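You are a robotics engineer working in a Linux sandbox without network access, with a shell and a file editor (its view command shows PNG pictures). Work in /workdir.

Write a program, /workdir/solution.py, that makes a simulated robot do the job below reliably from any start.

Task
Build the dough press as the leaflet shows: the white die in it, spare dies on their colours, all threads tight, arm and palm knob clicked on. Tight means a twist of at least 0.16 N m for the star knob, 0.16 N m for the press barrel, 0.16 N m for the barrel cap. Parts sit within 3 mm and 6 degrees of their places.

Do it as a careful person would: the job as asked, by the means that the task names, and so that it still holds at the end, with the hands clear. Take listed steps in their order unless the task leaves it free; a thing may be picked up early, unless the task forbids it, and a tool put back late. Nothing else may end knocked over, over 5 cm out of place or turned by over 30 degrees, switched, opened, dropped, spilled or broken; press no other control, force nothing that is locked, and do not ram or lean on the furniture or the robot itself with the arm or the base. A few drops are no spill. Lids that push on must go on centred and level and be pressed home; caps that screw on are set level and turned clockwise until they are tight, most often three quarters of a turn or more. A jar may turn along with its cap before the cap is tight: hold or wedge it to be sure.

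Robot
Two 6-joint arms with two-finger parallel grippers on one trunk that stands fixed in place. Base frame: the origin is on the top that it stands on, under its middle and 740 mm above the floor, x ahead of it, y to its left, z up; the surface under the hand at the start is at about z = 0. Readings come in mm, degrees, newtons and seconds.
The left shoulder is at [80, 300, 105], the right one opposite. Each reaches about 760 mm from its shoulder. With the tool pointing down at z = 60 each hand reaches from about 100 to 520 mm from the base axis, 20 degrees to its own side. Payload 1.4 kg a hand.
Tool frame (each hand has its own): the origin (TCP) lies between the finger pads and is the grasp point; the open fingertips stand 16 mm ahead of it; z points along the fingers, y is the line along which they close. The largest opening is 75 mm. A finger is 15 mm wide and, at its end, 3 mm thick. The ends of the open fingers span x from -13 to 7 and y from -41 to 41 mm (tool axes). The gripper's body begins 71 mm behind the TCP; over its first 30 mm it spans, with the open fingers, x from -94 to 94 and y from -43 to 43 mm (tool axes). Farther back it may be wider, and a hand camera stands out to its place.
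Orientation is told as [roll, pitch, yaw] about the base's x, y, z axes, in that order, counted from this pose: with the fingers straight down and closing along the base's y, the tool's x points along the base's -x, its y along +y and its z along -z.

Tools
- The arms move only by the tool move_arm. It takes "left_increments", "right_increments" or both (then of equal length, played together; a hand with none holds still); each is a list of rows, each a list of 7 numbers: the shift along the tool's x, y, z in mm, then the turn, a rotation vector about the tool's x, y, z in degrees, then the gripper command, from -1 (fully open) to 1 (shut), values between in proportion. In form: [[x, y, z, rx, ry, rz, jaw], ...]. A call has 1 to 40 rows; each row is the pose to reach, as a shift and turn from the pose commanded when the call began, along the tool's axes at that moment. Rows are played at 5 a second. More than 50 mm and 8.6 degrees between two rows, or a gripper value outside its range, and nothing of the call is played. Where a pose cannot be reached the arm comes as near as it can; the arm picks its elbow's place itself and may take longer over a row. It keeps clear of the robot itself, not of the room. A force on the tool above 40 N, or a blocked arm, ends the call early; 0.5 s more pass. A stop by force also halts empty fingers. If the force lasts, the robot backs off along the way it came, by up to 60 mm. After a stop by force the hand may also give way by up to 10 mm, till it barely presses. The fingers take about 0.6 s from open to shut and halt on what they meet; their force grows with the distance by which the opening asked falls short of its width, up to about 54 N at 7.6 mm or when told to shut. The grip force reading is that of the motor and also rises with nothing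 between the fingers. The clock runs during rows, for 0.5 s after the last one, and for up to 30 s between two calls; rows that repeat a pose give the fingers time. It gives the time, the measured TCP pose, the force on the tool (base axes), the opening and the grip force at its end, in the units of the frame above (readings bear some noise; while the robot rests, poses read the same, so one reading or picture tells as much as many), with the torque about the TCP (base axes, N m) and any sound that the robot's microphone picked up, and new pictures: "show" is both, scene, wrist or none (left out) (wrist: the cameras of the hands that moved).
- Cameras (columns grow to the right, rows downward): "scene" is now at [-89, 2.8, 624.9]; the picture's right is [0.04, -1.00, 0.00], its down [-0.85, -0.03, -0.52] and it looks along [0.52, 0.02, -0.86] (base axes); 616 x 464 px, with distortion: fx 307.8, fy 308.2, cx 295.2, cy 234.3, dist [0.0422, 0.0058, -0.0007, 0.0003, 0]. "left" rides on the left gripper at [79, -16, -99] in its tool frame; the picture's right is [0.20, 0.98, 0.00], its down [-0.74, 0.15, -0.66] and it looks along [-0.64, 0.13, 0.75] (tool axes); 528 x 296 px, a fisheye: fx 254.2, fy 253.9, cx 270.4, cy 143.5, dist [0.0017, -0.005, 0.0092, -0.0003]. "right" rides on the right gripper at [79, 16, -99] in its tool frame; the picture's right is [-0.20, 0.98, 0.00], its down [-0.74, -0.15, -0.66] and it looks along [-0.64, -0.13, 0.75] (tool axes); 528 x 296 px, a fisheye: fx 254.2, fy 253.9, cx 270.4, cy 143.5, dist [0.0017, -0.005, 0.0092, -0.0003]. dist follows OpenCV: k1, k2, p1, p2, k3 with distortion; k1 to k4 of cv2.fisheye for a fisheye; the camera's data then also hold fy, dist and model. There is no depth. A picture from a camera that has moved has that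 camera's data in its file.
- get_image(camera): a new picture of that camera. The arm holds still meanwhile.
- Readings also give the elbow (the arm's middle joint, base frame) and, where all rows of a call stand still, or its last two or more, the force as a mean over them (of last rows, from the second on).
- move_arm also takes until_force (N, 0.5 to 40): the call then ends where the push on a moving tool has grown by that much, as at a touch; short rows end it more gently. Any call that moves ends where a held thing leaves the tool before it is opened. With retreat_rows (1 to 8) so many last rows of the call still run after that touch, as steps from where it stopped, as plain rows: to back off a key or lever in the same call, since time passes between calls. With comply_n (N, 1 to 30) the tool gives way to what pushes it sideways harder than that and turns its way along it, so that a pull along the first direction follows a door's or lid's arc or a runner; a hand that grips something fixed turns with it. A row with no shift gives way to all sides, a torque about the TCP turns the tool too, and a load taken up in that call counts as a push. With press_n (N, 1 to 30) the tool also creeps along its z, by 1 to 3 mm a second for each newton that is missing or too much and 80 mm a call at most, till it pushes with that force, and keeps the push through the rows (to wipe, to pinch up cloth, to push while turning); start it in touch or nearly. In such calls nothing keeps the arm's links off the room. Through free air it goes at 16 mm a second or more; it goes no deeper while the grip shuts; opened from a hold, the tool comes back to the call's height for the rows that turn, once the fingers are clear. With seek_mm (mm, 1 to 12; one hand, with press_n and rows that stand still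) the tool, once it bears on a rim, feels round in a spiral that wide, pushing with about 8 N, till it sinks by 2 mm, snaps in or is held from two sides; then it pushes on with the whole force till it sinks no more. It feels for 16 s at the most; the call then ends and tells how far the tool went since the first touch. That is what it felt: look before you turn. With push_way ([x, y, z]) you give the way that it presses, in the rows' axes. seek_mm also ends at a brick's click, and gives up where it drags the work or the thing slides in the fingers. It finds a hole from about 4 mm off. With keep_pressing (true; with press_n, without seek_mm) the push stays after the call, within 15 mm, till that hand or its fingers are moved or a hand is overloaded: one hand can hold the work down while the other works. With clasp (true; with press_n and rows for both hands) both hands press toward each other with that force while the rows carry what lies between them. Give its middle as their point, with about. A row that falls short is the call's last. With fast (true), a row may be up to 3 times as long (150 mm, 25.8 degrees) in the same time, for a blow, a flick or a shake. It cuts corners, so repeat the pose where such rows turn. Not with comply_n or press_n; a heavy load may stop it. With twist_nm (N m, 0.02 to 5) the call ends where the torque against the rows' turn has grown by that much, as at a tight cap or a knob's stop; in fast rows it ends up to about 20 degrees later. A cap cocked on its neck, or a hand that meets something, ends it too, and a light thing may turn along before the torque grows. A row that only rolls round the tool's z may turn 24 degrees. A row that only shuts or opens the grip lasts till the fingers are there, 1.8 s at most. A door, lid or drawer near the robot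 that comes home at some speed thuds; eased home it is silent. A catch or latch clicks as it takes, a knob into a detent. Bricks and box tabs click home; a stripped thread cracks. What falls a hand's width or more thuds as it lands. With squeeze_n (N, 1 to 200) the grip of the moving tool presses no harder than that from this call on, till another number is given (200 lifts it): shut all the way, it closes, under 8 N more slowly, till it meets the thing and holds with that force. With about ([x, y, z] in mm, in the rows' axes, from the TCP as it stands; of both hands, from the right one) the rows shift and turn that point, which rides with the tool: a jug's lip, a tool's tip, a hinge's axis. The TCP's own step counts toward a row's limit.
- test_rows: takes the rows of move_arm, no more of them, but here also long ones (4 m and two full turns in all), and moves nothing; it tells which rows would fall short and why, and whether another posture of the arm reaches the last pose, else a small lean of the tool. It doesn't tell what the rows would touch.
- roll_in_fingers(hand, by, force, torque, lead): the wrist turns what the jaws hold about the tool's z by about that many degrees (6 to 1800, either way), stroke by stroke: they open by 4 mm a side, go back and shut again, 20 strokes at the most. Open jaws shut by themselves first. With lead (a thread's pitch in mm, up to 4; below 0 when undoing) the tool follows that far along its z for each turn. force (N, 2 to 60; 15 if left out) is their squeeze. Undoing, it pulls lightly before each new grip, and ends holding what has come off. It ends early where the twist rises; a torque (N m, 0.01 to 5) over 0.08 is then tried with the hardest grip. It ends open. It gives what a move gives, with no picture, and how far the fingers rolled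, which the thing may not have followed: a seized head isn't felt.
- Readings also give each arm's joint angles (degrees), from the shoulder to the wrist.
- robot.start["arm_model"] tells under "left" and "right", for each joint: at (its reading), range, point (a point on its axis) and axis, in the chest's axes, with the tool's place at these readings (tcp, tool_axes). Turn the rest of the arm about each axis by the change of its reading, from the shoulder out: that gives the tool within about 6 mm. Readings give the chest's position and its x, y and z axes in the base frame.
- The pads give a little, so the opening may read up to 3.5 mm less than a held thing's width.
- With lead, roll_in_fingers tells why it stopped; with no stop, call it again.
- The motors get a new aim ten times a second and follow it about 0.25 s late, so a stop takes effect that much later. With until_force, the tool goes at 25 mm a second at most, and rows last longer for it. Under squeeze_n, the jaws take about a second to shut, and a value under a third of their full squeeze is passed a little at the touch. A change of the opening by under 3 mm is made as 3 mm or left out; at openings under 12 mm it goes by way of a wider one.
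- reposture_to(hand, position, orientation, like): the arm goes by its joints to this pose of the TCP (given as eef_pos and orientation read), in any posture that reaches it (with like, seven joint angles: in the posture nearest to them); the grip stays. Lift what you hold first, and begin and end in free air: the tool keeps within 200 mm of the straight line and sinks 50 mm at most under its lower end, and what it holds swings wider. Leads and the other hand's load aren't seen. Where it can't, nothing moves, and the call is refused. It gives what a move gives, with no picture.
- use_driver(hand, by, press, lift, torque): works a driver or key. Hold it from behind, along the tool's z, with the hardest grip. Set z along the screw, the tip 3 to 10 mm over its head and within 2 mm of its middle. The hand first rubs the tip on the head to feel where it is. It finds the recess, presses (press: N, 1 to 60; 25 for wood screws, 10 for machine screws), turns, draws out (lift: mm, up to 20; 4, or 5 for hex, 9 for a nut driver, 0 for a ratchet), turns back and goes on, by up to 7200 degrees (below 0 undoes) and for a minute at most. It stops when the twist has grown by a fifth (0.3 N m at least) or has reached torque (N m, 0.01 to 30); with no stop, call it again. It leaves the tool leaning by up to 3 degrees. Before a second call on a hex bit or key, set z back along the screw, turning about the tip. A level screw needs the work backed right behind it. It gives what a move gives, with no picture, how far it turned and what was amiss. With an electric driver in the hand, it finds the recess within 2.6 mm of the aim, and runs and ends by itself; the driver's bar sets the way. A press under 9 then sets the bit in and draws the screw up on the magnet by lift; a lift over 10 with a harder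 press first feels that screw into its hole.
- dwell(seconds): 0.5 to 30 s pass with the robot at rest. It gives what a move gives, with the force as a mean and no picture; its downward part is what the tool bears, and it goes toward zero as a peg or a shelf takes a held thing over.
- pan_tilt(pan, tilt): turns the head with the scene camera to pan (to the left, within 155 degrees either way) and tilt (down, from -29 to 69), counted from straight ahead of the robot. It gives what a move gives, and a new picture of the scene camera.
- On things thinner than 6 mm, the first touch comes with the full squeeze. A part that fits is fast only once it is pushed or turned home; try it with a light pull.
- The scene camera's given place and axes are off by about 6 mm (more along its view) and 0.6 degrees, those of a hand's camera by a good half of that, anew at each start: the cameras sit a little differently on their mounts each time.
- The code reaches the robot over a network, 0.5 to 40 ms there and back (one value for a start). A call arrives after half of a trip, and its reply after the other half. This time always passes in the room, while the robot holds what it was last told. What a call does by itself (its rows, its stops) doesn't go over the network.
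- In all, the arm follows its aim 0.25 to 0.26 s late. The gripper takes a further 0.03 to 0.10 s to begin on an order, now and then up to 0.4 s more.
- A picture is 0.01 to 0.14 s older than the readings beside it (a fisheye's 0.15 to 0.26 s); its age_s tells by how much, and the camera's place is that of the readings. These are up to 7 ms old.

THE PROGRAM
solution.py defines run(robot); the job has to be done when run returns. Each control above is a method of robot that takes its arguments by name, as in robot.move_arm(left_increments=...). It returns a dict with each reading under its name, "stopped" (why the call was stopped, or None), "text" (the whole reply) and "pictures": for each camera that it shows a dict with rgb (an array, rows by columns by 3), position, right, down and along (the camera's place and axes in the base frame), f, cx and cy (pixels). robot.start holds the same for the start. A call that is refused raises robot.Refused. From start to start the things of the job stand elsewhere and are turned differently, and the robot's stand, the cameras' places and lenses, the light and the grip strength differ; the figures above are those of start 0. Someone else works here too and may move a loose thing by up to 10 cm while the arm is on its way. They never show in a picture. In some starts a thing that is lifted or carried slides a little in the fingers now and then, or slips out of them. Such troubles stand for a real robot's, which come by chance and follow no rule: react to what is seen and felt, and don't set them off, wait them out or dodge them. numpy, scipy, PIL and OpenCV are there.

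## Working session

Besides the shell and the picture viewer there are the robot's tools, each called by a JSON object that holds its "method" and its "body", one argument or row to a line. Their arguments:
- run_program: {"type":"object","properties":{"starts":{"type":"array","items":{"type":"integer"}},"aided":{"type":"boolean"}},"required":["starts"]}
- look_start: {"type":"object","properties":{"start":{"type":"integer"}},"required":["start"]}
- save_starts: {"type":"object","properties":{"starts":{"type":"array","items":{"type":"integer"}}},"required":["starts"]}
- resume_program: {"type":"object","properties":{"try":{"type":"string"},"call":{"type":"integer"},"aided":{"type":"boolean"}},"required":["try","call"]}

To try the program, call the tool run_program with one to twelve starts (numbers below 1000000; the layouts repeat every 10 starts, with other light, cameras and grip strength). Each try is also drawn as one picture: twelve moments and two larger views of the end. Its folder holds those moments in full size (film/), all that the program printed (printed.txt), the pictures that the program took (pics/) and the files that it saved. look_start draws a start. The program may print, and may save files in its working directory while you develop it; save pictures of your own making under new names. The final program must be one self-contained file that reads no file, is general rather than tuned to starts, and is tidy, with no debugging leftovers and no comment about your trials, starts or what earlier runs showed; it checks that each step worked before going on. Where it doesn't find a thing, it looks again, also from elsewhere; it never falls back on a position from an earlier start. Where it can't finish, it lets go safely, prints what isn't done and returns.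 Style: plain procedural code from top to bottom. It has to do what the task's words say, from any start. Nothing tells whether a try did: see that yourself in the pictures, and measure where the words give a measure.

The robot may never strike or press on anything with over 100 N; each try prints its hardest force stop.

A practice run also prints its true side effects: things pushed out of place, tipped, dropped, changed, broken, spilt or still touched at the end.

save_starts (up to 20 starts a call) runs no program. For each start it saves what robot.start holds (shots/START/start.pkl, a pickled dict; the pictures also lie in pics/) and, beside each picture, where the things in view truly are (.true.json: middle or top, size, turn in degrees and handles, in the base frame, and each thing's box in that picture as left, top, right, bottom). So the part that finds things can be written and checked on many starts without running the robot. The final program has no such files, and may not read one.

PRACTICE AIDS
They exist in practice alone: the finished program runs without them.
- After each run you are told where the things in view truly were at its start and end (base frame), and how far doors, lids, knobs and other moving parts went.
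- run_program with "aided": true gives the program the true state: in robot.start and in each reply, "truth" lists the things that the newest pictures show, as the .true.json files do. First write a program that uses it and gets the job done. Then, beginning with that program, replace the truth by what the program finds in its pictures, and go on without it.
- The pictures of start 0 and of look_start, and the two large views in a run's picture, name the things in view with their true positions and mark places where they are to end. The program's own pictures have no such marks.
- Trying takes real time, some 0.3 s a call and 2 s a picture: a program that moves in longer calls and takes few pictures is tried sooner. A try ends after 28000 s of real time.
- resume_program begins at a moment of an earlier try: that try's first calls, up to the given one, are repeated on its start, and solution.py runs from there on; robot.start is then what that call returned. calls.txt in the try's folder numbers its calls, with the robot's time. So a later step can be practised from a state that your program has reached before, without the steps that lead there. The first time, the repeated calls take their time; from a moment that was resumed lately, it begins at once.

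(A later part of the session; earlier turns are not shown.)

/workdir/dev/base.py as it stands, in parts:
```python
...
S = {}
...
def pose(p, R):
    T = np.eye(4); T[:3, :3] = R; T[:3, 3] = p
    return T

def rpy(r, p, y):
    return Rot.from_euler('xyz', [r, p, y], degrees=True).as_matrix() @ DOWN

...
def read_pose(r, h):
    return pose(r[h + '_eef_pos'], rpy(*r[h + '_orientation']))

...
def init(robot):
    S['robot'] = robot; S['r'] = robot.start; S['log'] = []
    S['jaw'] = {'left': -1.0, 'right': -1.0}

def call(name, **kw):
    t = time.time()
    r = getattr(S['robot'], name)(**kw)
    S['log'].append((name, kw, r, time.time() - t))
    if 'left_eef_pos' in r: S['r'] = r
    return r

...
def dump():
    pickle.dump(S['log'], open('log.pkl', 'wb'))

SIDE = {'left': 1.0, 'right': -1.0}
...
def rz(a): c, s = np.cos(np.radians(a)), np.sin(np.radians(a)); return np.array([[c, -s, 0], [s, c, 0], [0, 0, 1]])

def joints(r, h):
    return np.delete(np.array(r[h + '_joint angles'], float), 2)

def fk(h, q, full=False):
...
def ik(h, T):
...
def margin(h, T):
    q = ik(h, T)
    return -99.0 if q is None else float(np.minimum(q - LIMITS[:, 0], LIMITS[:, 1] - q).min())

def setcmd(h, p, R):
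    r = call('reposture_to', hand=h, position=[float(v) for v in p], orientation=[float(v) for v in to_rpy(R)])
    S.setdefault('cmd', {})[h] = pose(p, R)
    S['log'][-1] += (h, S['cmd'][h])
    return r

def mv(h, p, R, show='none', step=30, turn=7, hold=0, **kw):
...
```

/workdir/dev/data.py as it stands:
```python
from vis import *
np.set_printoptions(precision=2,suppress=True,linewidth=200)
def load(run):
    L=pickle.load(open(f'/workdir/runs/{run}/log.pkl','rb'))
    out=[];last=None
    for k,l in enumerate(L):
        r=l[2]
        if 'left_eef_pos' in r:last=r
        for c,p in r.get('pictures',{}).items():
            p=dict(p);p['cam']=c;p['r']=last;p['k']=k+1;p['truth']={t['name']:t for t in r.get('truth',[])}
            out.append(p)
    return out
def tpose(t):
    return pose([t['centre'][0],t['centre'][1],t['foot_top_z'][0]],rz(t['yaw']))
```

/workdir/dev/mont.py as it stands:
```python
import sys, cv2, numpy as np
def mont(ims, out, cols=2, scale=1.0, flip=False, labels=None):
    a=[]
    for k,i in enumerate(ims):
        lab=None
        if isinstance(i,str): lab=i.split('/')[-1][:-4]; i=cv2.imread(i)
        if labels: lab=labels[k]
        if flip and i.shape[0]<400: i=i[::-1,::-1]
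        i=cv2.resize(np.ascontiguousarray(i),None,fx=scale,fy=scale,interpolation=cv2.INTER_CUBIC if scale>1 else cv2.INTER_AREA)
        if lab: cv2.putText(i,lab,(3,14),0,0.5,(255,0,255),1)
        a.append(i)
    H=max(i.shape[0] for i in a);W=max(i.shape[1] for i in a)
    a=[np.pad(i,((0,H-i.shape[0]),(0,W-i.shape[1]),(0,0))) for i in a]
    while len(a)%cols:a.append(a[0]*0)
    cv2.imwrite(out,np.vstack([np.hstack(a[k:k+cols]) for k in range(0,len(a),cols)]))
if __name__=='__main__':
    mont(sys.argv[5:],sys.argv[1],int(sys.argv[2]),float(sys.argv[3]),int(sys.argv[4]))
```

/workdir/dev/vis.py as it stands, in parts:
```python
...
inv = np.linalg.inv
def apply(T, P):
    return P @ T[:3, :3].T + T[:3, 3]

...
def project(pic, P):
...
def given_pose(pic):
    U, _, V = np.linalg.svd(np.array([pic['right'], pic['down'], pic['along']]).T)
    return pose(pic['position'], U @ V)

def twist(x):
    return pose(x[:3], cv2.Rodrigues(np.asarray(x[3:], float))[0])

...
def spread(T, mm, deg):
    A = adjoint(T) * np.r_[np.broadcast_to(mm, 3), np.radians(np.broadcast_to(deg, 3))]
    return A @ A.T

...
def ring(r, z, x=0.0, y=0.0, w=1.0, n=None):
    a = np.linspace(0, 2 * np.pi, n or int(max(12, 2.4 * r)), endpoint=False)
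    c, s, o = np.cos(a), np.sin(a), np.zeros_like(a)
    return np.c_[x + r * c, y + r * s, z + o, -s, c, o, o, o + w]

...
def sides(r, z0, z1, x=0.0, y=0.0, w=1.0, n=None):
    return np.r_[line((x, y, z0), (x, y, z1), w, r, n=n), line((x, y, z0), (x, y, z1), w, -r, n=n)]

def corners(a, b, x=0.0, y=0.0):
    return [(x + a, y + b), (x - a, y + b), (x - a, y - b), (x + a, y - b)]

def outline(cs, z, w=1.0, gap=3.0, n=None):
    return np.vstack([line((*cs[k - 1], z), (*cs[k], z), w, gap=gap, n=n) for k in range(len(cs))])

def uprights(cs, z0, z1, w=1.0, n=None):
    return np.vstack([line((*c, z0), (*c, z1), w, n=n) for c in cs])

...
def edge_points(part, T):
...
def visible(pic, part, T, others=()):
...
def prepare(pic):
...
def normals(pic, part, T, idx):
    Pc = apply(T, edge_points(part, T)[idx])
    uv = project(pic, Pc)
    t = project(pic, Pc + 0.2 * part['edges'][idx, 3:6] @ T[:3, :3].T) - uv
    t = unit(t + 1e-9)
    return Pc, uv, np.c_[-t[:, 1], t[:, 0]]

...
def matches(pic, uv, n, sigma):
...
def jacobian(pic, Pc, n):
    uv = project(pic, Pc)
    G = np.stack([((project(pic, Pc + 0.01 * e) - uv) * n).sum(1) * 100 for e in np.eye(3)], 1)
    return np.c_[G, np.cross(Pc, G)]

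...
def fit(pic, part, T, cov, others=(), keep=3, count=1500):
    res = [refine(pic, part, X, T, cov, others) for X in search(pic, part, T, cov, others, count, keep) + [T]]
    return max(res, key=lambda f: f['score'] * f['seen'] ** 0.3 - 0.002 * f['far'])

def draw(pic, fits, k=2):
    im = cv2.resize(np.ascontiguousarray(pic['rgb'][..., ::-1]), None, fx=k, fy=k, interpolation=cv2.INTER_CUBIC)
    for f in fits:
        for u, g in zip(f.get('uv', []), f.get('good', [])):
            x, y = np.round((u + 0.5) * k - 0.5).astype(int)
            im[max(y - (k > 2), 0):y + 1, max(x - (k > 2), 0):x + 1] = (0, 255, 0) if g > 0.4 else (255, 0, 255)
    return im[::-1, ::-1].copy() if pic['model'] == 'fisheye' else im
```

```bash
cd /workdir/dev; cat > geo1.py <<'E'
from data import *
from mont import mont
P=load('004_start3')
for h in SIDE:
    ims=np.array([p['rgb'].astype(float).mean(-1) for p in P if p['cam']==h])
    chroma=np.array([p['rgb'][...,0].astype(float)-p['rgb'][...,2] for p in P if p['cam']==h])
    free=np.percentile(chroma,85,axis=0)>25
    free=cv2.erode(cv2.morphologyEx(free.astype(np.uint8),cv2.MORPH_OPEN,np.ones((5,5))),np.ones((7,7)))>0
    for p in P:
        if p['cam']==h:p['free']=free
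G=dict(px=33.,py=-40.,disc=17.,floor=12.,top=16.,pocket=24.5,cx=30.,cy=37.,cr=27.5,postx=-60.,pw=12.,sh=92.,tw=8.,th=106.,sr=4.,bx=108.,by=48.,bw=10.,bh=38.,hr=3.,zd=12.,px2=99.)
def stand(g):
    E=[];So=[(1,0,0,135,75,0,g['top'])]
    for x in (-g['px2'],-g['px'],g['px'],g['px2']):
        E+=[ring(g['disc'],g['zd'],x,g['py'],2,40),ring(g['pocket'],g['top'],x,g['py'],1,48)]
        So.append((-1,x,g['py'],g['pocket'],None,g['zd']-.1,30))
    E+=[ring(g['cr'],g['top'],g['cx'],g['cy'],1,54),outline(corners(135,75),g['top'],1,n=40),outline(corners(135,75),0,.3,n=20)]
    c=corners(g['pw'],g['pw'],g['postx'],g['cy']);E+=[uprights(c,g['top'],g['sh'],n=20),outline(c,g['sh'],n=8),outline(c,g['top'],.5,n=8)]
    c=corners(g['tw'],g['tw'],g['postx'],g['cy']);E+=[uprights(c,g['sh'],g['th'],n=5),outline(c,g['th'],n=6)]
    E+=[sides(g['sr'],g['th'],119,g['postx'],g['cy'],n=5)]
    c=corners(g['bw'],g['bw'],g['bx'],g['by']);E+=[uprights(c,g['top'],g['bh'],n=7),outline(c,g['bh'],n=8),outline(c,g['top'],.5,n=6),ring(g['hr'],g['bh'],g['bx'],g['by'],1,12)]
    So+=[(1,g['postx'],g['cy'],g['pw'],g['pw'],0,g['sh']),(1,g['postx'],g['cy'],g['tw'],g['tw'],0,g['th']),(1,g['bx'],g['by'],g['bw'],g['bw'],0,g['bh'])]
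    return dict(edges=np.vstack(E),solids=So)
def bundle(model,G,pics,Ts,rounds=4,fixed=(),sig=(2.5,2,1.5,1,1,1)):
    keys=[k for k in G if k not in fixed]
    for rd in range(rounds):
        M=model(G);Ms=[model({**G,k:G[k]+.1}) for k in keys]
        n=len(keys);A=np.eye(n)*0.05;b=np.zeros(n);back=[]
        for i,p in enumerate(pics):
            idx=visible(p,M,Ts[i]);Pc,uv,nr=normals(p,M,Ts[i],idx)
            s=sig[min(rd,len(sig)-1)]
            r,pw=matches(p,uv,nr,s);w=M['edges'][idx,7]*pw/(1+(r/(.7*s))**2)**2
            J=jacobian(p,Pc,nr)
            K=np.stack([((project(p,apply(Ts[i],edge_points(m,Ts[i])[idx]))-uv)*nr).sum(1)*10 for m in Ms],1)
            H=(J.T*w)@J+p.get('info',inv(spread(Ts[i],20,10)));Hi=inv(H);B=(J.T*w)@K;g=J.T@(w*r)
            A+=(K.T*w)@K-B.T@Hi@B;b+=K.T@(w*r)-B.T@Hi@g;back.append((Hi,B,g))
        d=np.linalg.solve(A,b)
        for k,v in zip(keys,d):G[k]+=v
        for i,(Hi,B,g) in enumerate(back):Ts[i]=twist(Hi@(g-B@d))@Ts[i]
    print({k:round(float(v),2) for k,v in G.items()})
    print('sd',dict(zip(keys,np.round(np.sqrt(np.diag(inv(A)))*.5,2).tolist())))
if __name__=='__main__':
    pics=[prepare(p) for p in P if p['k'] in (3,4,5,6,7,8,9,10,11,12,13,16,17,31,32,33,34,35,36,37,38)]
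    W=pose([283,92,0],rz(-88));Ts=[]
    M=stand(G);t=time.time()
    for p in pics:
        T=inv(given_pose(p))@W
        f=fit(p,M,T,spread(np.eye(4),6,2.5),count=4000);Ts.append(f['T']);print(p['k'],round(f['score'],2),end='; ')
    print(time.time()-t)
    for rep in range(3):
        bundle(stand,G,pics,Ts,6)
        M=stand(G);fs=[fit(p,M,T,spread(T,3,1.5)) for p,T in zip(pics,Ts)];Ts=[f['T'] for f in fs]
        print(np.array([f['score'] for f in fs]))
    mont([draw(p,[f]) for p,f in zip(pics,fs) if p['k'] in (5,6,8,9,34,37)],'../pics/a.png',2,.8)
    pickle.dump((G,[(p['k'],T) for p,T in zip(pics,Ts)]),open('stand_fit.pkl','wb'))
E
python3 geo1.py
```

```text
3 0.68; 4 0.68; 5 0.67; 6 0.6; 7 0.73; 8 0.67; 9 0.62; 10 0.63; 11 0.63; 12 0.69; 13 0.7; 16 0.76; 17 0.75; 31 0.66; 32 0.62; 33 0.61; 34 0.63; 35 0.66; 36 0.69; 37 0.69; 38 0.68; 5.1154491901397705
{'px': 33.23, 'py': -41.21, 'disc': 16.9, 'floor': 12.0, 'top': 18.71, 'pocket': 24.0, 'cx': 30.24, 'cy': 37.17, 'cr': 27.27, 'postx': -60.51, 'pw': 11.57, 'sh': 96.61, 'tw': 6.91, 'th': 108.53, 'sr': 3.77, 'bx': 111.39, 'by': 46.81, 'bw': 9.69, 'bh': 40.67, 'hr': 1.57, 'zd': 14.39, 'px2': 99.69}
sd {'px': 0.02, 'py': 0.04, 'disc': 0.01, 'floor': 2.24, 'top': 0.27, 'pocket': 0.01, 'cx': 0.04, 'cy': 0.04, 'cr': 0.03, 'postx': 0.04, 'pw': 0.02, 'sh': 0.28, 'tw': 0.03, 'th': 0.28, 'sr': 0.05, 'bx': 0.06, 'by': 0.07, 'bw': 0.04, 'bh': 0.28, 'hr': 0.07, 'zd': 0.28, 'px2': 0.03}
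[0.78 0.83 0.81 0.77 0.85 0.78 0.79 0.77 0.78 0.81 0.81 0.84 0.83 0.78 0.75 0.73 0.78 0.79 0.8  0.82 0.8 ]
{'px': 33.24, 'py': -41.89, 'disc': 16.93, 'floor': 12.0, 'top': 19.84, 'pocket': 24.04, 'cx': 30.31, 'cy': 36.67, 'cr': 27.36, 'postx': -60.57, 'pw': 11.6, 'sh': 97.93, 'tw': 6.89, 'th': 109.85, 'sr': 3.78, 'bx': 112.97, 'by': 45.77, 'bw': 8.93, 'bh': 42.03, 'hr': 2.31, 'zd': 15.51, 'px2': 99.74}
sd {'px': 0.02, 'py': 0.04, 'disc': 0.01, 'floor': 2.24, 'top': 0.25, 'pocket': 0.01, 'cx': 0.04, 'cy': 0.04, 'cr': 0.03, 'postx': 0.04, 'pw': 0.02, 'sh': 0.25, 'tw': 0.03, 'th': 0.26, 'sr': 0.05, 'bx': 0.04, 'by': 0.06, 'bw': 0.02, 'bh': 0.25, 'hr': 0.04, 'zd': 0.25, 'px2': 0.03}
[0.82 0.85 0.81 0.82 0.88 0.79 0.84 0.8  0.8  0.84 0.87 0.85 0.86 0.81 0.78 0.81 0.83 0.83 0.79 0.83 0.81]
{'px': 33.25, 'py': -42.15, 'disc': 16.94, 'floor': 12.0, 'top': 20.01, 'pocket': 24.05, 'cx': 30.33, 'cy': 36.47, 'cr': 27.39, 'postx': -60.59, 'pw': 11.61, 'sh': 98.17, 'tw': 6.89, 'th': 110.13, 'sr': 3.78, 'bx': 113.03, 'by': 45.61, 'bw': 8.94, 'bh': 42.27, 'hr': 2.3, 'zd': 15.69, 'px2': 99.76}
sd {'px': 0.02, 'py': 0.03, 'disc': 0.01, 'floor': 2.24, 'top': 0.25, 'pocket': 0.01, 'cx': 0.04, 'cy': 0.04, 'cr': 0.03, 'postx': 0.04, 'pw': 0.02, 'sh': 0.25, 'tw': 0.03, 'th': 0.25, 'sr': 0.05, 'bx': 0.04, 'by': 0.06, 'bw': 0.02, 'bh': 0.25, 'hr': 0.04, 'zd': 0.25, 'px2': 0.03}
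[0.81 0.85 0.82 0.82 0.88 0.8  0.84 0.81 0.8  0.84 0.87 0.86 0.86 0.81 0.78 0.8  0.83 0.83 0.8  0.83 0.81]
```

View /workdir/pics/a.png

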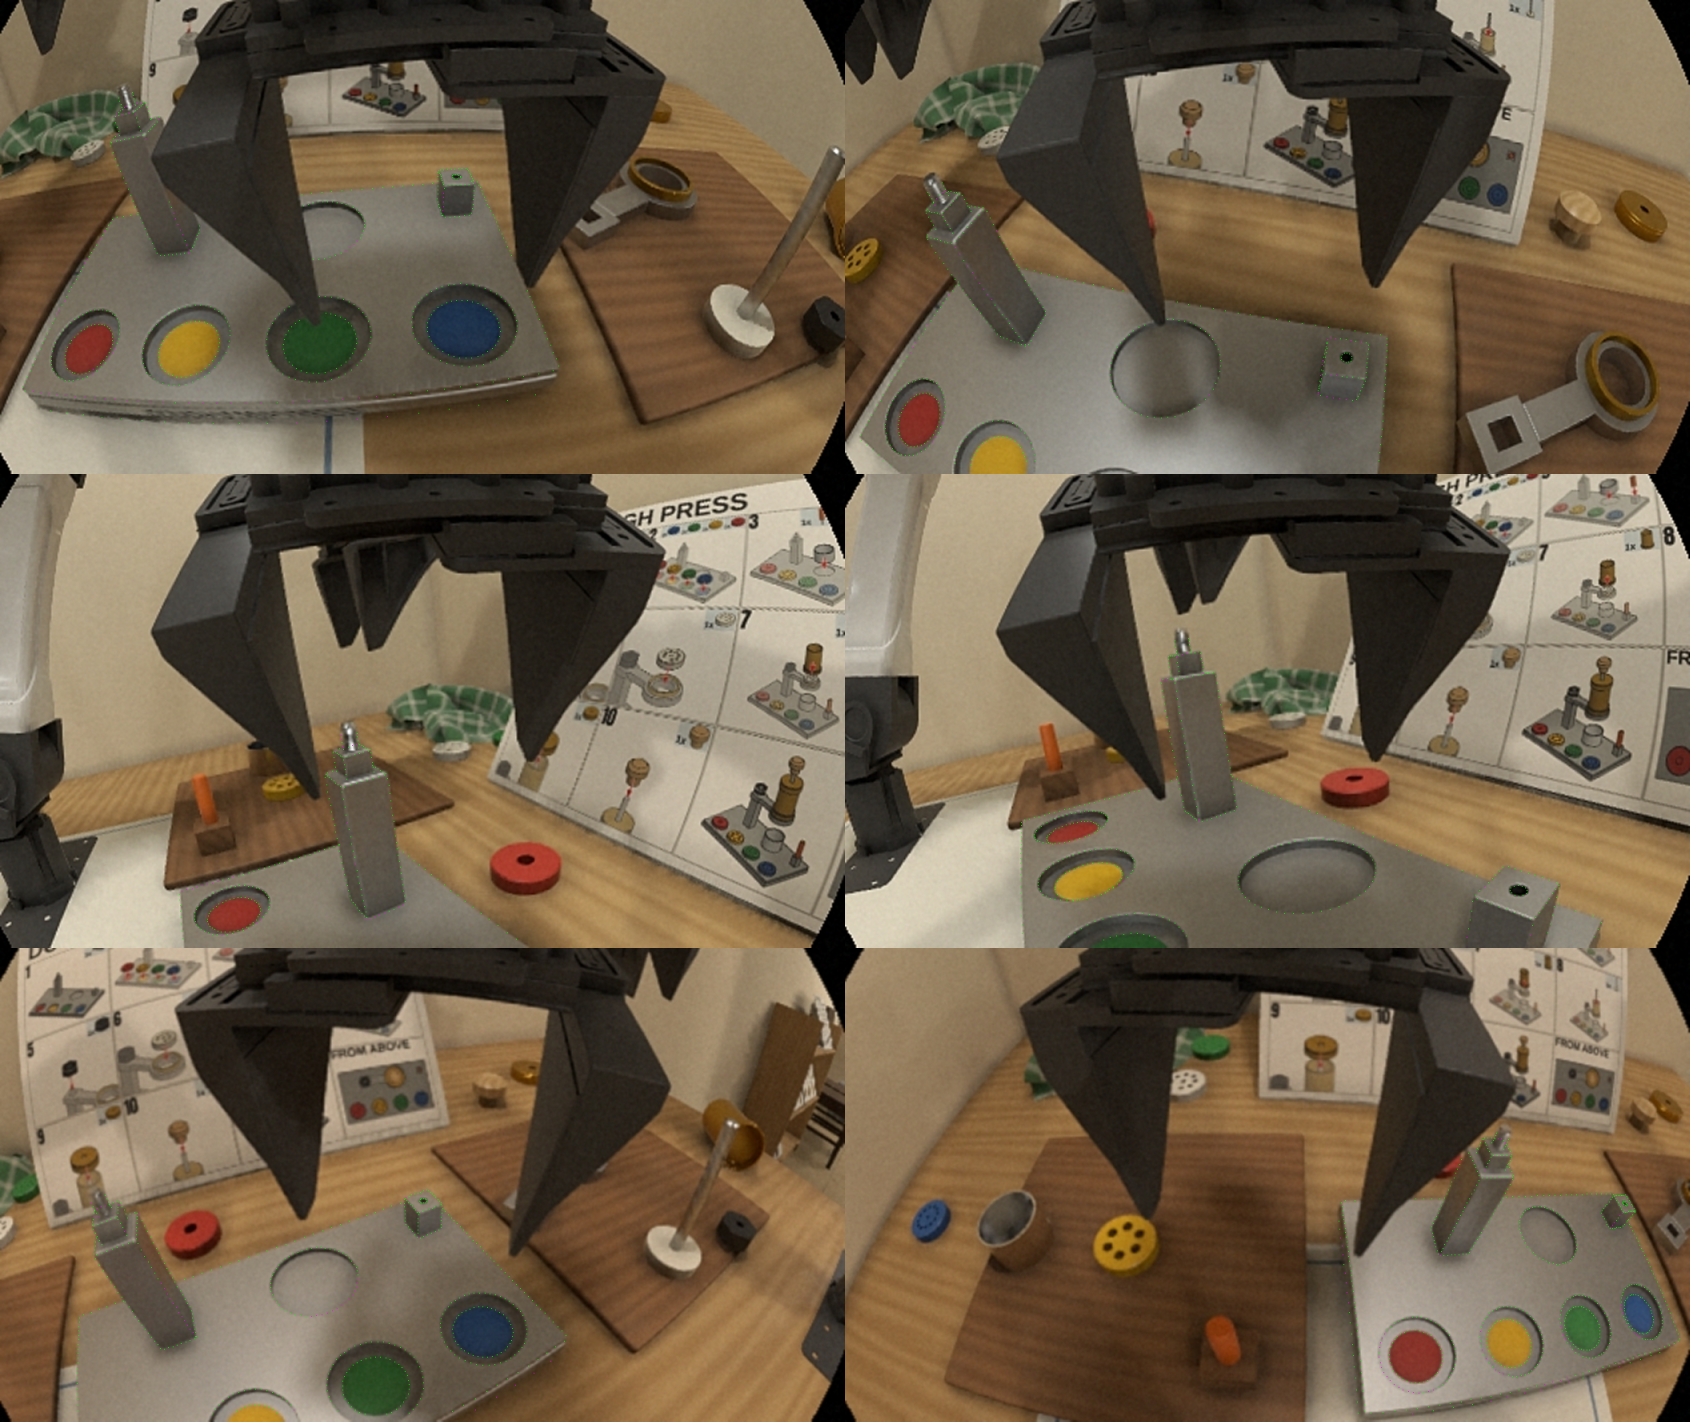

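```bash
cd /workdir/dev; cat > geo2.py <<'E'
from geo1 import *
G,kT=pickle.load(open('stand_fit.pkl','rb'))
pics=[prepare(p) for p in P if p['k'] in dict(kT)];Ts=[T for k,T in kT]
G.update(a=135.,b=75.,st=124.,bot=4.,px2=99.,px=33.)
del G['floor']
def stand2(g):
    M=stand(g);E=M['edges'];n0=4*88+54
    E=np.vstack([E[:n0],outline(corners(g['a'],g['b']),g['top'],1,n=40),outline(corners(g['a'],g['b']),g['bot'],.3,n=20),E[n0+240:],ring(3.3,g['st'],g['postx'],g['cy'],.5,12)])
    M['edges']=E;M['solids'][0]=(1,0,0,g['a'],g['b'],g['bot'],g['top']);M['solids'].append((1,g['postx'],g['cy'],3.2,None,0,g['st']));return M
for rep in range(3): bundle(stand2,G,pics,Ts,6,fixed=('px2','top'))
dz=3.5
W=pose([283,92,-dz],rz(-88))
out=[]
for p,T in zip(pics,Ts):
    h=p['cam'];C=W@inv(T);Cg=given_pose(p);A=read_pose(p['r'],h);M=inv(A)@Cg
    At=C@inv(M)
    print(p['k'],h[0],joints(p['r'],h),'dpos',At[:3,3]-A[:3,3],'dq',ik(h,At)-ik(h,A))
E
python3 geo2.py
```

```text
{'px': 33.0, 'py': -41.91, 'disc': 16.8, 'top': 20.01, 'pocket': 23.84, 'cx': 30.09, 'cy': 36.02, 'cr': 27.13, 'postx': -60.1, 'pw': 11.51, 'sh': 97.46, 'tw': 6.83, 'th': 109.28, 'sr': 3.75, 'bx': 112.09, 'by': 45.05, 'bw': 8.86, 'bh': 41.97, 'hr': 2.29, 'zd': 15.69, 'px2': 99.0, 'a': 134.01, 'b': 73.91, 'st': 122.91, 'bot': 3.81}
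sd {'px': 0.02, 'py': 0.03, 'disc': 0.01, 'pocket': 0.01, 'cx': 0.04, 'cy': 0.04, 'cr': 0.03, 'postx': 0.04, 'pw': 0.02, 'sh': 0.05, 'tw': 0.03, 'th': 0.06, 'sr': 0.05, 'bx': 0.04, 'by': 0.06, 'bw': 0.02, 'bh': 0.05, 'hr': 0.04, 'zd': 0.02, 'a': 0.04, 'b': 0.04, 'st': 0.09, 'bot': 0.37}
{'px': 33.0, 'py': -41.92, 'disc': 16.8, 'top': 20.01, 'pocket': 23.84, 'cx': 30.09, 'cy': 36.01, 'cr': 27.12, 'postx': -60.09, 'pw': 11.51, 'sh': 97.46, 'tw': 6.83, 'th': 109.27, 'sr': 3.74, 'bx': 112.09, 'by': 45.03, 'bw': 8.86, 'bh': 41.97, 'hr': 2.29, 'zd': 15.69, 'px2': 99.0, 'a': 134.01, 'b': 73.89, 'st': 122.88, 'bot': 4.8}
sd {'px': 0.02, 'py': 0.03, 'disc': 0.01, 'pocket': 0.01, 'cx': 0.04, 'cy': 0.04, 'cr': 0.03, 'postx': 0.04, 'pw': 0.02, 'sh': 0.05, 'tw': 0.03, 'th': 0.06, 'sr': 0.05, 'bx': 0.04, 'by': 0.06, 'bw': 0.02, 'bh': 0.05, 'hr': 0.04, 'zd': 0.02, 'a': 0.04, 'b': 0.04, 'st': 0.09, 'bot': 0.31}
{'px': 33.0, 'py': -41.92, 'disc': 16.8, 'top': 20.01, 'pocket': 23.84, 'cx': 30.09, 'cy': 36.02, 'cr': 27.12, 'postx': -60.09, 'pw': 11.51, 'sh': 97.46, 'tw': 6.83, 'th': 109.28, 'sr': 3.74, 'bx': 112.09, 'by': 45.03, 'bw': 8.86, 'bh': 41.97, 'hr': 2.28, 'zd': 15.69, 'px2': 99.0, 'a': 134.01, 'b': 73.9, 'st': 122.88, 'bot': 5.28}
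sd {'px': 0.02, 'py': 0.03, 'disc': 0.01, 'pocket': 0.01, 'cx': 0.04, 'cy': 0.04, 'cr': 0.03, 'postx': 0.04, 'pw': 0.02, 'sh': 0.05, 'tw': 0.03, 'th': 0.06, 'sr': 0.05, 'bx': 0.04, 'by': 0.06, 'bw': 0.02, 'bh': 0.05, 'hr': 0.04, 'zd': 0.02, 'a': 0.04, 'b': 0.04, 'st': 0.09, 'bot': 0.22}
3 r [49.  15.7 71.1 77.7 92.5 13.3] dpos [-2.81 -8.25  5.47] dq [-0.56 -1.91  1.17  0.45  0.2   0.93]
4 r [56.9 21.5 76.8 75.2 97.5 54.2] dpos [-2.25  0.27 11.96] dq [ 0.4  -0.43 -2.12  1.44 -0.46 -4.04]
5 r [59.9 21.3 93.  61.2 97.6 51.1] dpos [-2.16  4.27 14.73] dq [ 0.35  0.31 -3.8   4.07 -0.23  2.44]
6 r [46.7 40.5 57.4 80.3 90.9 18.4] dpos [-5.01 14.38  4.32] dq [ 1.64 -1.13  0.6  -2.03  0.37  3.7 ]
7 r [ 54.2  49.3  40.5  84.8  88.6 -23.1] dpos [-6.47 -1.27  4.53] dq [ 0.41 -1.36  1.41 -0.13  0.56  4.09]
8 r [ 54.1  20.7  85.2  37.1  80.6 -12.7] dpos [-10.2   -4.99   2.4 ] dq [ 1.09 -0.66 -0.49  3.04  1.11 -0.43]
9 r [ 50.9  13.  110.4  17.5  77.5 -13.4] dpos [-12.29   4.9   13.43] dq [ 2.28 -0.99 -2.54  4.43  1.73  0.62]
10 r [ 45.2   3.9 127.4   7.2  78.4 -11.9] dpos [-12.27   9.97   8.78] dq [ 2.52 -1.03 -1.14  2.13  0.33 -0.39]
11 r [43.7  8.7 84.8 63.1 93.3 10.6] dpos [-8.87 14.26 -2.19] dq [ 2.54 -2.72  4.52 -5.45 -0.35 -1.2 ]
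12 r [28.4 17.3 76.1 84.8 90.9  9. ] dpos [-5.41 19.7   7.84] dq [ 3.44 -2.2   0.61 -2.27  0.21  1.95]
13 r [26.9 21.6 89.1 69.3 90.6  7.2] dpos [-12.05   4.09  19.87] dq [ 1.31 -2.62 -1.    3.36 -0.35  1.13]
16 r [ 40.2 -11.5 107.6  74.7  90.9   7.6] dpos [-2.5   4.92 -0.  ] dq [ 1.59  0.09 -0.08 -0.3  -0.53 -2.75]
17 r [ 17.7 -13.7 108.5  84.   90.9  16.2] dpos [-2.34 16.75  5.85] dq [ 4.96 -0.88 -0.98 -0.39 -0.27  1.26]
31 l [ 22.8  -6.3  94.9  75.9  87.5 -10.2] dpos [ 4.41 13.21 -1.75] dq [-1.02  1.29 -0.8   1.27  2.83 -1.45]
32 l [41.   3.3 88.4 74.4 90.5  4.6] dpos [-3.67 18.77  4.98] dq [-0.59 -2.31  1.24  1.82  1.63 -5.39]
33 l [49.2  9.6 79.4 72.  90.4  1. ] dpos [-4.85 18.05  0.41] dq [ 0.3  -1.7   1.67  2.16  3.25 -0.51]
34 l [54.7 11.2 95.5 64.1 93.2 22.3] dpos [ 2.83  3.86 15.13] dq [ 1.12 -0.78 -2.51  2.51  2.12 -6.37]
35 l [46.1 10.2 99.7 69.4 91.  17.4] dpos [ -1.68 -14.3    0.95] dq [ 3.94  0.84 -1.49 -0.74  2.97 -0.12]
36 l [ 32.   -2.4 112.5  70.   90.5   3.8] dpos [ -3.89 -15.04   3.04] dq [ 5.25  1.69 -2.21  1.2   2.27  1.59]
37 l [  3.6  -7.2 107.6  80.5  90.7   2.2] dpos [ -2.92 -10.54  -0.59] dq [ 5.31 -0.51  0.6  -0.15  1.8  -2.07]
38 l [  1.7  -9.5 119.   72.9  90.5   1.8] dpos [-2.26 -1.37 18.57] dq [ 2.72 -0.25 -3.86  4.68  1.86 -1.71]
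```

```bash
cd /workdir; cat > dev/e3.py <<'E'
def look(h):
    call('get_image', camera=h)
def run(robot):
    np.set_printoptions(precision=2,suppress=True,linewidth=200)
    init(robot)
    T={t['name']:t for t in robot.start['truth']}
    c=np.array(T['dough press stand']['centre'])*[1,1,0]
    rng=np.random.default_rng(int(c[0]))
    for h in SIDE:
        setcmd(h, [380, 300*SIDE[h], 160], rpy(0,-10,0))
    h='left'
    mv(h,c+[-40,60,175],rpy(0,-15,-35))
    q0=ik(h,pose(c+[-40,10,140],rpy(0,-8,-35)))
    def goq(q,hold=3):
        X=fk(h,q);mv(h,X[:3,3],X[:3,:3],hold=hold);look(h)
    goq(q0,0)
    for k in range(3):
        call('dwell',seconds=0.5);look(h)
    amp=np.array([1,1,1,1.5,1.5,2])
    for j in range(6):
        for a in (4,0,-1,-2,-3,-5,-2,-1,0):
            q=q0.copy();q[j]+=a*amp[j]*(-1 if j==1 else 1)*(0.6 if j in(1,2) else 1)
            goq(q)
    for k in range(25):
        p=c+[rng.uniform(-70,20),rng.uniform(-90,130),rng.uniform(150,200)]
        R=rpy(rng.uniform(-10,10),rng.uniform(-25,0),rng.uniform(-80,0))
        if margin(h,pose(p,R))>3:
            mv(h,p,R,hold=3);look(h)
    mv(h,[300,300,200],rpy(0,-25,0))
    mv(h,[400,300,220],rpy(0,-60,0),hold=3)
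    h='right'
    mv(h,[400,-200,220],rpy(0,-60,0),hold=3)
    for h in SIDE:
        for jaw in (-1,-0.5,0,0.5,1,-1):
            S['jaw'][h]=jaw;X=S['cmd'][h];mv(h,X[:3,3],X[:3,:3],hold=5);look(h)
    mv('left',[400,100,220],rpy(0,-20,0),hold=3)
    mv('right',[400,-150,240],rpy(0,-45,80),hold=3);look('right')
    mv('right',[400,-150,300],rpy(0,-45,80),hold=3);look('right')
    mv('right',[400,-150,300],rpy(0,-65,80),hold=3);look('right')
    look('scene')
    dump()
E
cat dev/base.py dev/e3.py > solution.py
```

```text
(no output)
```

{"method": "run_program", "body": {
  "starts": [3,15],
  "aided": true
}}

```text
start 3: the program ran to its end; ended at 157 s after 188 calls; force stops 0; side effects: none; picture: runs/005_start3/film.png
truly, at the start (base frame, mm): dough press stand middle [283.0, 92.0, 60.0], turned -88.0 degrees; green press die middle [593.0, 360.0, 7.0], turned -98.0 degrees; white press die middle [513.0, 376.0, 6.0], turned -136.0 degrees; red press die middle [412.0, 139.0, 6.0], turned -67.0 degrees; blue press die middle [325.0, 604.0, 6.0], turned 25.0 degrees; yellow press die middle [310.0, 379.0, 14.0], turned -180.0 degrees; steel drip cup middle [309.0, 470.0, 25.0], turned 27.0 degrees; cleaning pin middle [233.0, 297.0, 39.0], turned -180.0 degrees; press plunger middle [222.0, -165.0, 66.0], turned -56.0 degrees; press arm middle [337.0, -149.0, 18.0], turned -67.0 degrees; star knob middle [198.0, -239.0, 18.0], turned -86.0 degrees; press barrel middle [286.0, -414.0, 29.0], turned 22.0 degrees; barrel cap middle [544.0, -305.0, 8.0], turned -142.0 degrees; palm knob middle [497.0, -195.0, 17.0], turned 1.0 degrees; die board middle [310.0, 379.0, 15.0], turned -90.0 degrees; press parts board middle [310.0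, -206.0, 4.0], turned -90.0 degrees
truly, at the end (base frame, mm): dough press stand middle [225.0, 99.0, 60.0], turned -84.0 degrees; green press die middle [593.0, 360.0, 7.0], turned -98.0 degrees; white press die middle [513.0, 376.0, 6.0], turned -136.0 degrees; red press die middle [412.0, 139.0, 6.0], turned -67.0 degrees; blue press die middle [325.0, 604.0, 6.0], turned 25.0 degrees; yellow press die middle [310.0, 379.0, 14.0], turned -180.0 degrees; steel drip cup middle [309.0, 470.0, 25.0], turned 27.0 degrees; cleaning pin middle [233.0, 297.0, 39.0], turned -180.0 degrees; press plunger middle [222.0, -165.0, 66.0], turned -56.0 degrees; press arm middle [337.0, -149.0, 18.0], turned -67.0 degrees; star knob middle [198.0, -239.0, 18.0], turned -86.0 degrees; press barrel middle [286.0, -414.0, 29.0], turned 22.0 degrees; barrel cap middle [544.0, -305.0, 8.0], turned -142.0 degrees; palm knob middle [497.0, -195.0, 17.0], turned 1.0 degrees; die board middle [310.0, 379.0, 15.0], turned -90.0 degrees; press parts board middle [310.0, -206.0, 4.0], turned -90.0 degrees
.] err [-5.  -0.4 -1.1] [ 0.4 -0.3  0.5  0.4 -0.7 -0.6] F [-5.1, 2.5, -3.6] None
152 l [223. 127. 198.] [  8.  -9. -53.] err [ 5.9 -2.7 -1.2] [-0.4  0.6 -0.3 -0.9  0.6  0.8] F [3.0, -3.2, 3.1] None
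154 l [276. 211. 188.] [  6. -18. -53.] err [0.3 1.1 0.3] [ 0.   0.7 -0.6  0.8  0.6  0.4] F [3.3, -3.8, 4.5] None
156 l [300 300 200] [  0. -25.   0.] err [-1.9 -3.5 -3.7] [ 0.5  0.6  0.1  0.7 -0.7 -0.7] F [1.9, -1.5, 1.4] None
157 l [400 300 220] [  0. -60.   0.] err [ 1.8 -2.9 -1.4] [ 0.1  1.2 -1.2  1.3 -0.9  0. ] F [3.6, 0.5, 3.9] None
158 r [ 400 -200  220] [  0. -60.   0.] err [ 0.   0.4 -1. ] [-0.3  0.6 -1.   1.4 -0.9 -0.3] F [3.6, -0.1, 4.0] None
159 l [400. 300. 220.] [  0. -60.   0.] err [ 1.9 -2.2 -1.2] [ 0.   1.1 -1.1  1.1 -0.6  0. ] F [4.0, -0.4, 5.1] None
161 l [400. 300. 220.] [  0. -60.   0.] err [ 1.8 -2.2 -1.4] [ 0.   1.1 -1.1  1.1 -0.6  0. ] F [3.8, -0.2, 3.0] None
163 l [400. 300. 220.] [  0. -60.   0.] err [ 1.7 -2.1 -1.6] [ 0.   1.1 -1.1  1.1 -0.6  0. ] F [3.5, -0.1, 3.1] None
165 l [400. 300. 220.] [  0. -60.   0.] err [ 1.6 -2.  -1.6] [ 0.   1.  -1.   1.1 -0.6  0. ] F [2.6, -0.4, 3.0] None
167 l [400. 300. 220.] [  0. -60.   0.] err [ 1.5 -1.9 -1.8] [ 0.   1.  -1.   1.1 -0.6  0. ] F [3.6, -0.7, 3.7] None
169 l [400. 300. 220.] [  0. -60.   0.] err [ 1.4 -1.8 -1.9] [ 0.   1.  -0.9  1.1 -0.6 -0.1] F [3.9, 0.7, 4.1] None
171 r [ 400. -200.  220.] [  0. -60.   0.] err [-0.4  0.7 -2.1] [-0.2  0.6 -0.7  1.3 -0.8 -0.3] F [3.1, 0.1, 2.1] None
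173 r [ 400. -200.  220.] [  0. -60.   0.] err [ 0.3  1.  -2.1] [-0.2  0.4 -0.3  0.6 -0.7 -0.3] F [4.9, 1.3, 3.8] None
175 r [ 400. -200.  220.] [  0. -60.   0.] err [-0.2  1.  -2.4] [-0.1  0.4 -0.3  0.6 -0.7 -0.3] F [3.9, 1.7, 3.2] None
177 r [ 400. -200.  220.] [  0. -60.   0.] err [-0.3  1.  -2.6] [-0.1  0.4 -0.3  0.6 -0.7 -0.3] F [4.9, 0.7, 3.9] None
179 r [ 400. -200.  220.] [  0. -60.   0.] err [-0.4  1.1 -2.7] [-0.1  0.4 -0.2  0.6 -0.7 -0.3] F [3.9, 0.8, 2.1] None
181 r [ 400. -200.  220.] [  0. -60.   0.] err [-0.2  0.7 -2.9] [-0.2  0.4 -0.3  0.6 -0.7 -0.3] F [0.2, 0.0, 0.6] None
unreachable left [400, 100, 220] [  0. -20.   0.] [ 31.62  26.58  48.56  87.64 100.33  30.05]
183 r [ 400 -150  240] [  0. -45.  80.] err [-1.1 -1.5 -1.3] [ 0.2 -0.8  1.1 -0.8  1.2  0.7] F [-7.7, 1.2, -6.0] None
unreachable right [400, -150, 300] [  0. -45.  80.] [ 11.34  21.87  40.03  98.1   48.8  -61.08]
186 r [ 400 -150  300] [  0. -65.  80.] err [ -1.6  -1.4 -14.3] [ 0.1  1.3  0.7  1.8  0.9 -0.6] F [-0.5, 1.0, -3.8] None

start 15: the program ran to its end; ended at 165 s after 198 calls; force stops 0; side effects: none; picture: runs/005_start15/film.png
truly, at the start (base frame, mm): dough press stand middle [234.0, 90.0, 60.0], turned -88.0 degrees; green press die middle [371.0, 299.0, 14.0], turned -97.0 degrees; white press die middle [299.0, 308.0, 14.0], turned -6.0 degrees; red press die middle [368.0, 199.0, 6.0], turned 155.0 degrees; blue press die middle [270.0, 605.0, 6.0], turned -56.0 degrees; yellow press die middle [260.0, 379.0, 14.0], turned -180.0 degrees; steel drip cup middle [514.0, 406.0, 17.0], turned -99.0 degrees; cleaning pin middle [183.0, 297.0, 39.0], turned -180.0 degrees; press plunger middle [170.0, -392.0, 58.0], turned -109.0 degrees; press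 arm middle [336.0, -250.0, 18.0], turned 22.0 degrees; star knob middle [207.0, -289.0, 18.0], turned -152.0 degrees; press barrel middle [-8.0, -152.0, 29.0], turned 13.0 degrees; barrel cap middle [346.0, -414.0, 8.0], turned -28.0 degrees; palm knob middle [265.0, -374.0, 17.0], turned -110.0 degrees; press parts board middle [272.0, -204.0, 4.0], turned -90.0 degrees; die board middle [260.0, 379.0, 15.0], turned -90.0 degrees
truly, at the end (base frame, mm): dough press stand middle [234.0, 90.0, 60.0], turned -88.0 degrees; green press die middle [371.0, 299.0, 14.0], turned -97.0 degrees; white press die middle [299.0, 308.0, 14.0], turned -6.0 degrees; red press die middle [368.0, 199.0, 6.0], turned 155.0 degrees; blue press die middle [270.0, 605.0, 6.0], turned -56.0 degrees; yellow press die middle [260.0, 379.0, 14.0], turned -180.0 degrees; steel drip cup middle [514.0, 406.0, 17.0], turned -99.0 degrees; cleaning pin middle [183.0, 297.0, 39.0], turned -180.0 degrees; press arm middle [336.0, -250.0, 18.0], turned 22.0 degrees; star knob middle [207.0, -289.0, 18.0], turned -152.0 degrees; press barrel middle [-8.0, -152.0, 29.0], turned 13.0 degrees; barrel cap middle [346.0, -414.0, 8.0], turned -28.0 degrees; palm knob middle [265.0, -374.0, 17.0], turned -110.0 degrees; die board middle [260.0, 379.0, 15.0], turned -90.0 degrees; dough press leaflet middle [530.0, 98.0, 133.0], turned -90.0 degrees; press parts board middle [272.0, -204.0, 4.0], turned -90.0 degrees
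-1.2  0.2  3.2] [ 0.7  0.5 -1.2  1.2  0.8  0.7] F [0.9, -2.2, 4.9] None
162 l [224. 162. 161.] [  6. -12. -50.] err [-2.1  0.4 -3.2] [-0.2 -0.8  1.3 -0.7 -0.8 -0.6] F [-1.9, 4.5, -4.9] None
164 l [169. 112. 186.] [ -1. -22. -45.] err [-2.8  3.9 -7.4] [-0.5  0.9  0.8  1.  -1.  -0.7] F [1.6, 1.2, -3.6] None
166 l [300 300 200] [  0. -25.   0.] err [-9.8  0.6 -6.1] [ 0.4 -1.   1.7  0.9  0.9  0.8] F [-3.4, -1.8, -5.1] None
167 l [400 300 220] [  0. -60.   0.] err [-0.1 -0.2 -0.4] [ 0.2  0.6 -0.9  1.2  0.4  0.4] F [3.5, -2.0, 4.3] None
168 r [ 400 -200  220] [  0. -60.   0.] err [ 0.1 -0.9 -1.4] [-0.4  0.6 -0.9  1.3 -0.7 -0.4] F [3.5, -0.6, 4.4] None
169 l [400. 300. 220.] [  0. -60.   0.] err [-0.2  0.  -0.7] [ 0.2  0.5 -0.8  1.2  0.4  0.4] F [2.9, -1.2, 4.4] None
171 l [400. 300. 220.] [  0. -60.   0.] err [-0.1  0.  -0.3] [ 0.1  0.5 -0.7  1.1  0.4  0.4] F [4.1, -1.2, 4.0] None
173 l [400. 300. 220.] [  0. -60.   0.] err [-0.3  0.2 -1. ] [ 0.1  0.3 -0.5  0.8  0.4  0.4] F [2.9, -1.5, 4.3] None
175 l [400. 300. 220.] [  0. -60.   0.] err [-0.4  0.3 -1.1] [ 0.1  0.4 -0.4  0.8  0.4  0.4] F [2.4, -1.3, 1.6] None
177 l [400. 300. 220.] [  0. -60.   0.] err [-0.4  0.3 -0.9] [ 0.1  0.3 -0.4  0.8  0.4  0.4] F [3.9, -1.2, 4.2] None
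179 l [400. 300. 220.] [  0. -60.   0.] err [-0.5  0.  -1. ] [ 0.2  0.3 -0.4  0.8  0.5  0.4] F [0.6, 0.2, -0.5] None
181 r [ 400. -200.  220.] [  0. -60.   0.] err [-0.6 -0.3 -2.5] [-0.2  0.5 -0.7  1.3 -0.6 -0.3] F [3.2, 0.6, 3.2] None
183 r [ 400. -200.  220.] [  0. -60.   0.] err [-0.1  0.  -1.6] [-0.2  0.4 -0.6  0.9 -0.6 -0.3] F [3.4, 0.3, 2.1] None
185 r [ 400. -200.  220.] [  0. -60.   0.] err [-0.2  0.4 -1.7] [-0.2  0.4 -0.5  0.9 -0.6 -0.1] F [2.6, 1.4, 3.4] None
187 r [ 400. -200.  220.] [  0. -60.   0.] err [-0.2  0.1 -1.8] [-0.2  0.4 -0.5  0.9 -0.4 -0.2] F [3.1, 0.5, 2.8] None
189 r [ 400. -200.  220.] [  0. -60.   0.] err [-0.3  0.1 -1.9] [-0.2  0.4 -0.5  0.9 -0.5 -0.1] F [3.3, 0.4, 2.5] None
191 r [ 400. -200.  220.] [  0. -60.   0.] err [-0.2 -0.3 -2.2] [-0.2  0.4 -0.5  0.9 -0.5 -0.1] F [-0.9, 0.2, 0.2] None
unreachable left [400, 100, 220] [  0. -20.   0.] [ 31.62  26.58  48.56  87.64 100.33  30.05]
193 r [ 400 -150  240] [  0. -45.  80.] err [-1.3 -0.9 -0.3] [ 0.3 -0.8  0.9 -0.7  1.   0.5] F [-4.7, 0.9, -3.5] None
unreachable right [400, -150, 300] [  0. -45.  80.] [ 11.34  21.87  40.03  98.1   48.8  -61.08]
196 r [ 400 -150  300] [  0. -65.  80.] err [  0.9   0.2 -13.3] [ 0.4  1.3  0.5  1.1  1.1 -0.8] F [0.8, -0.2, -1.3] None
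```

```bash
ls /workdir/runs
```

```text
002_start1
003_start3
004_start3
005_start15
005_start3
```

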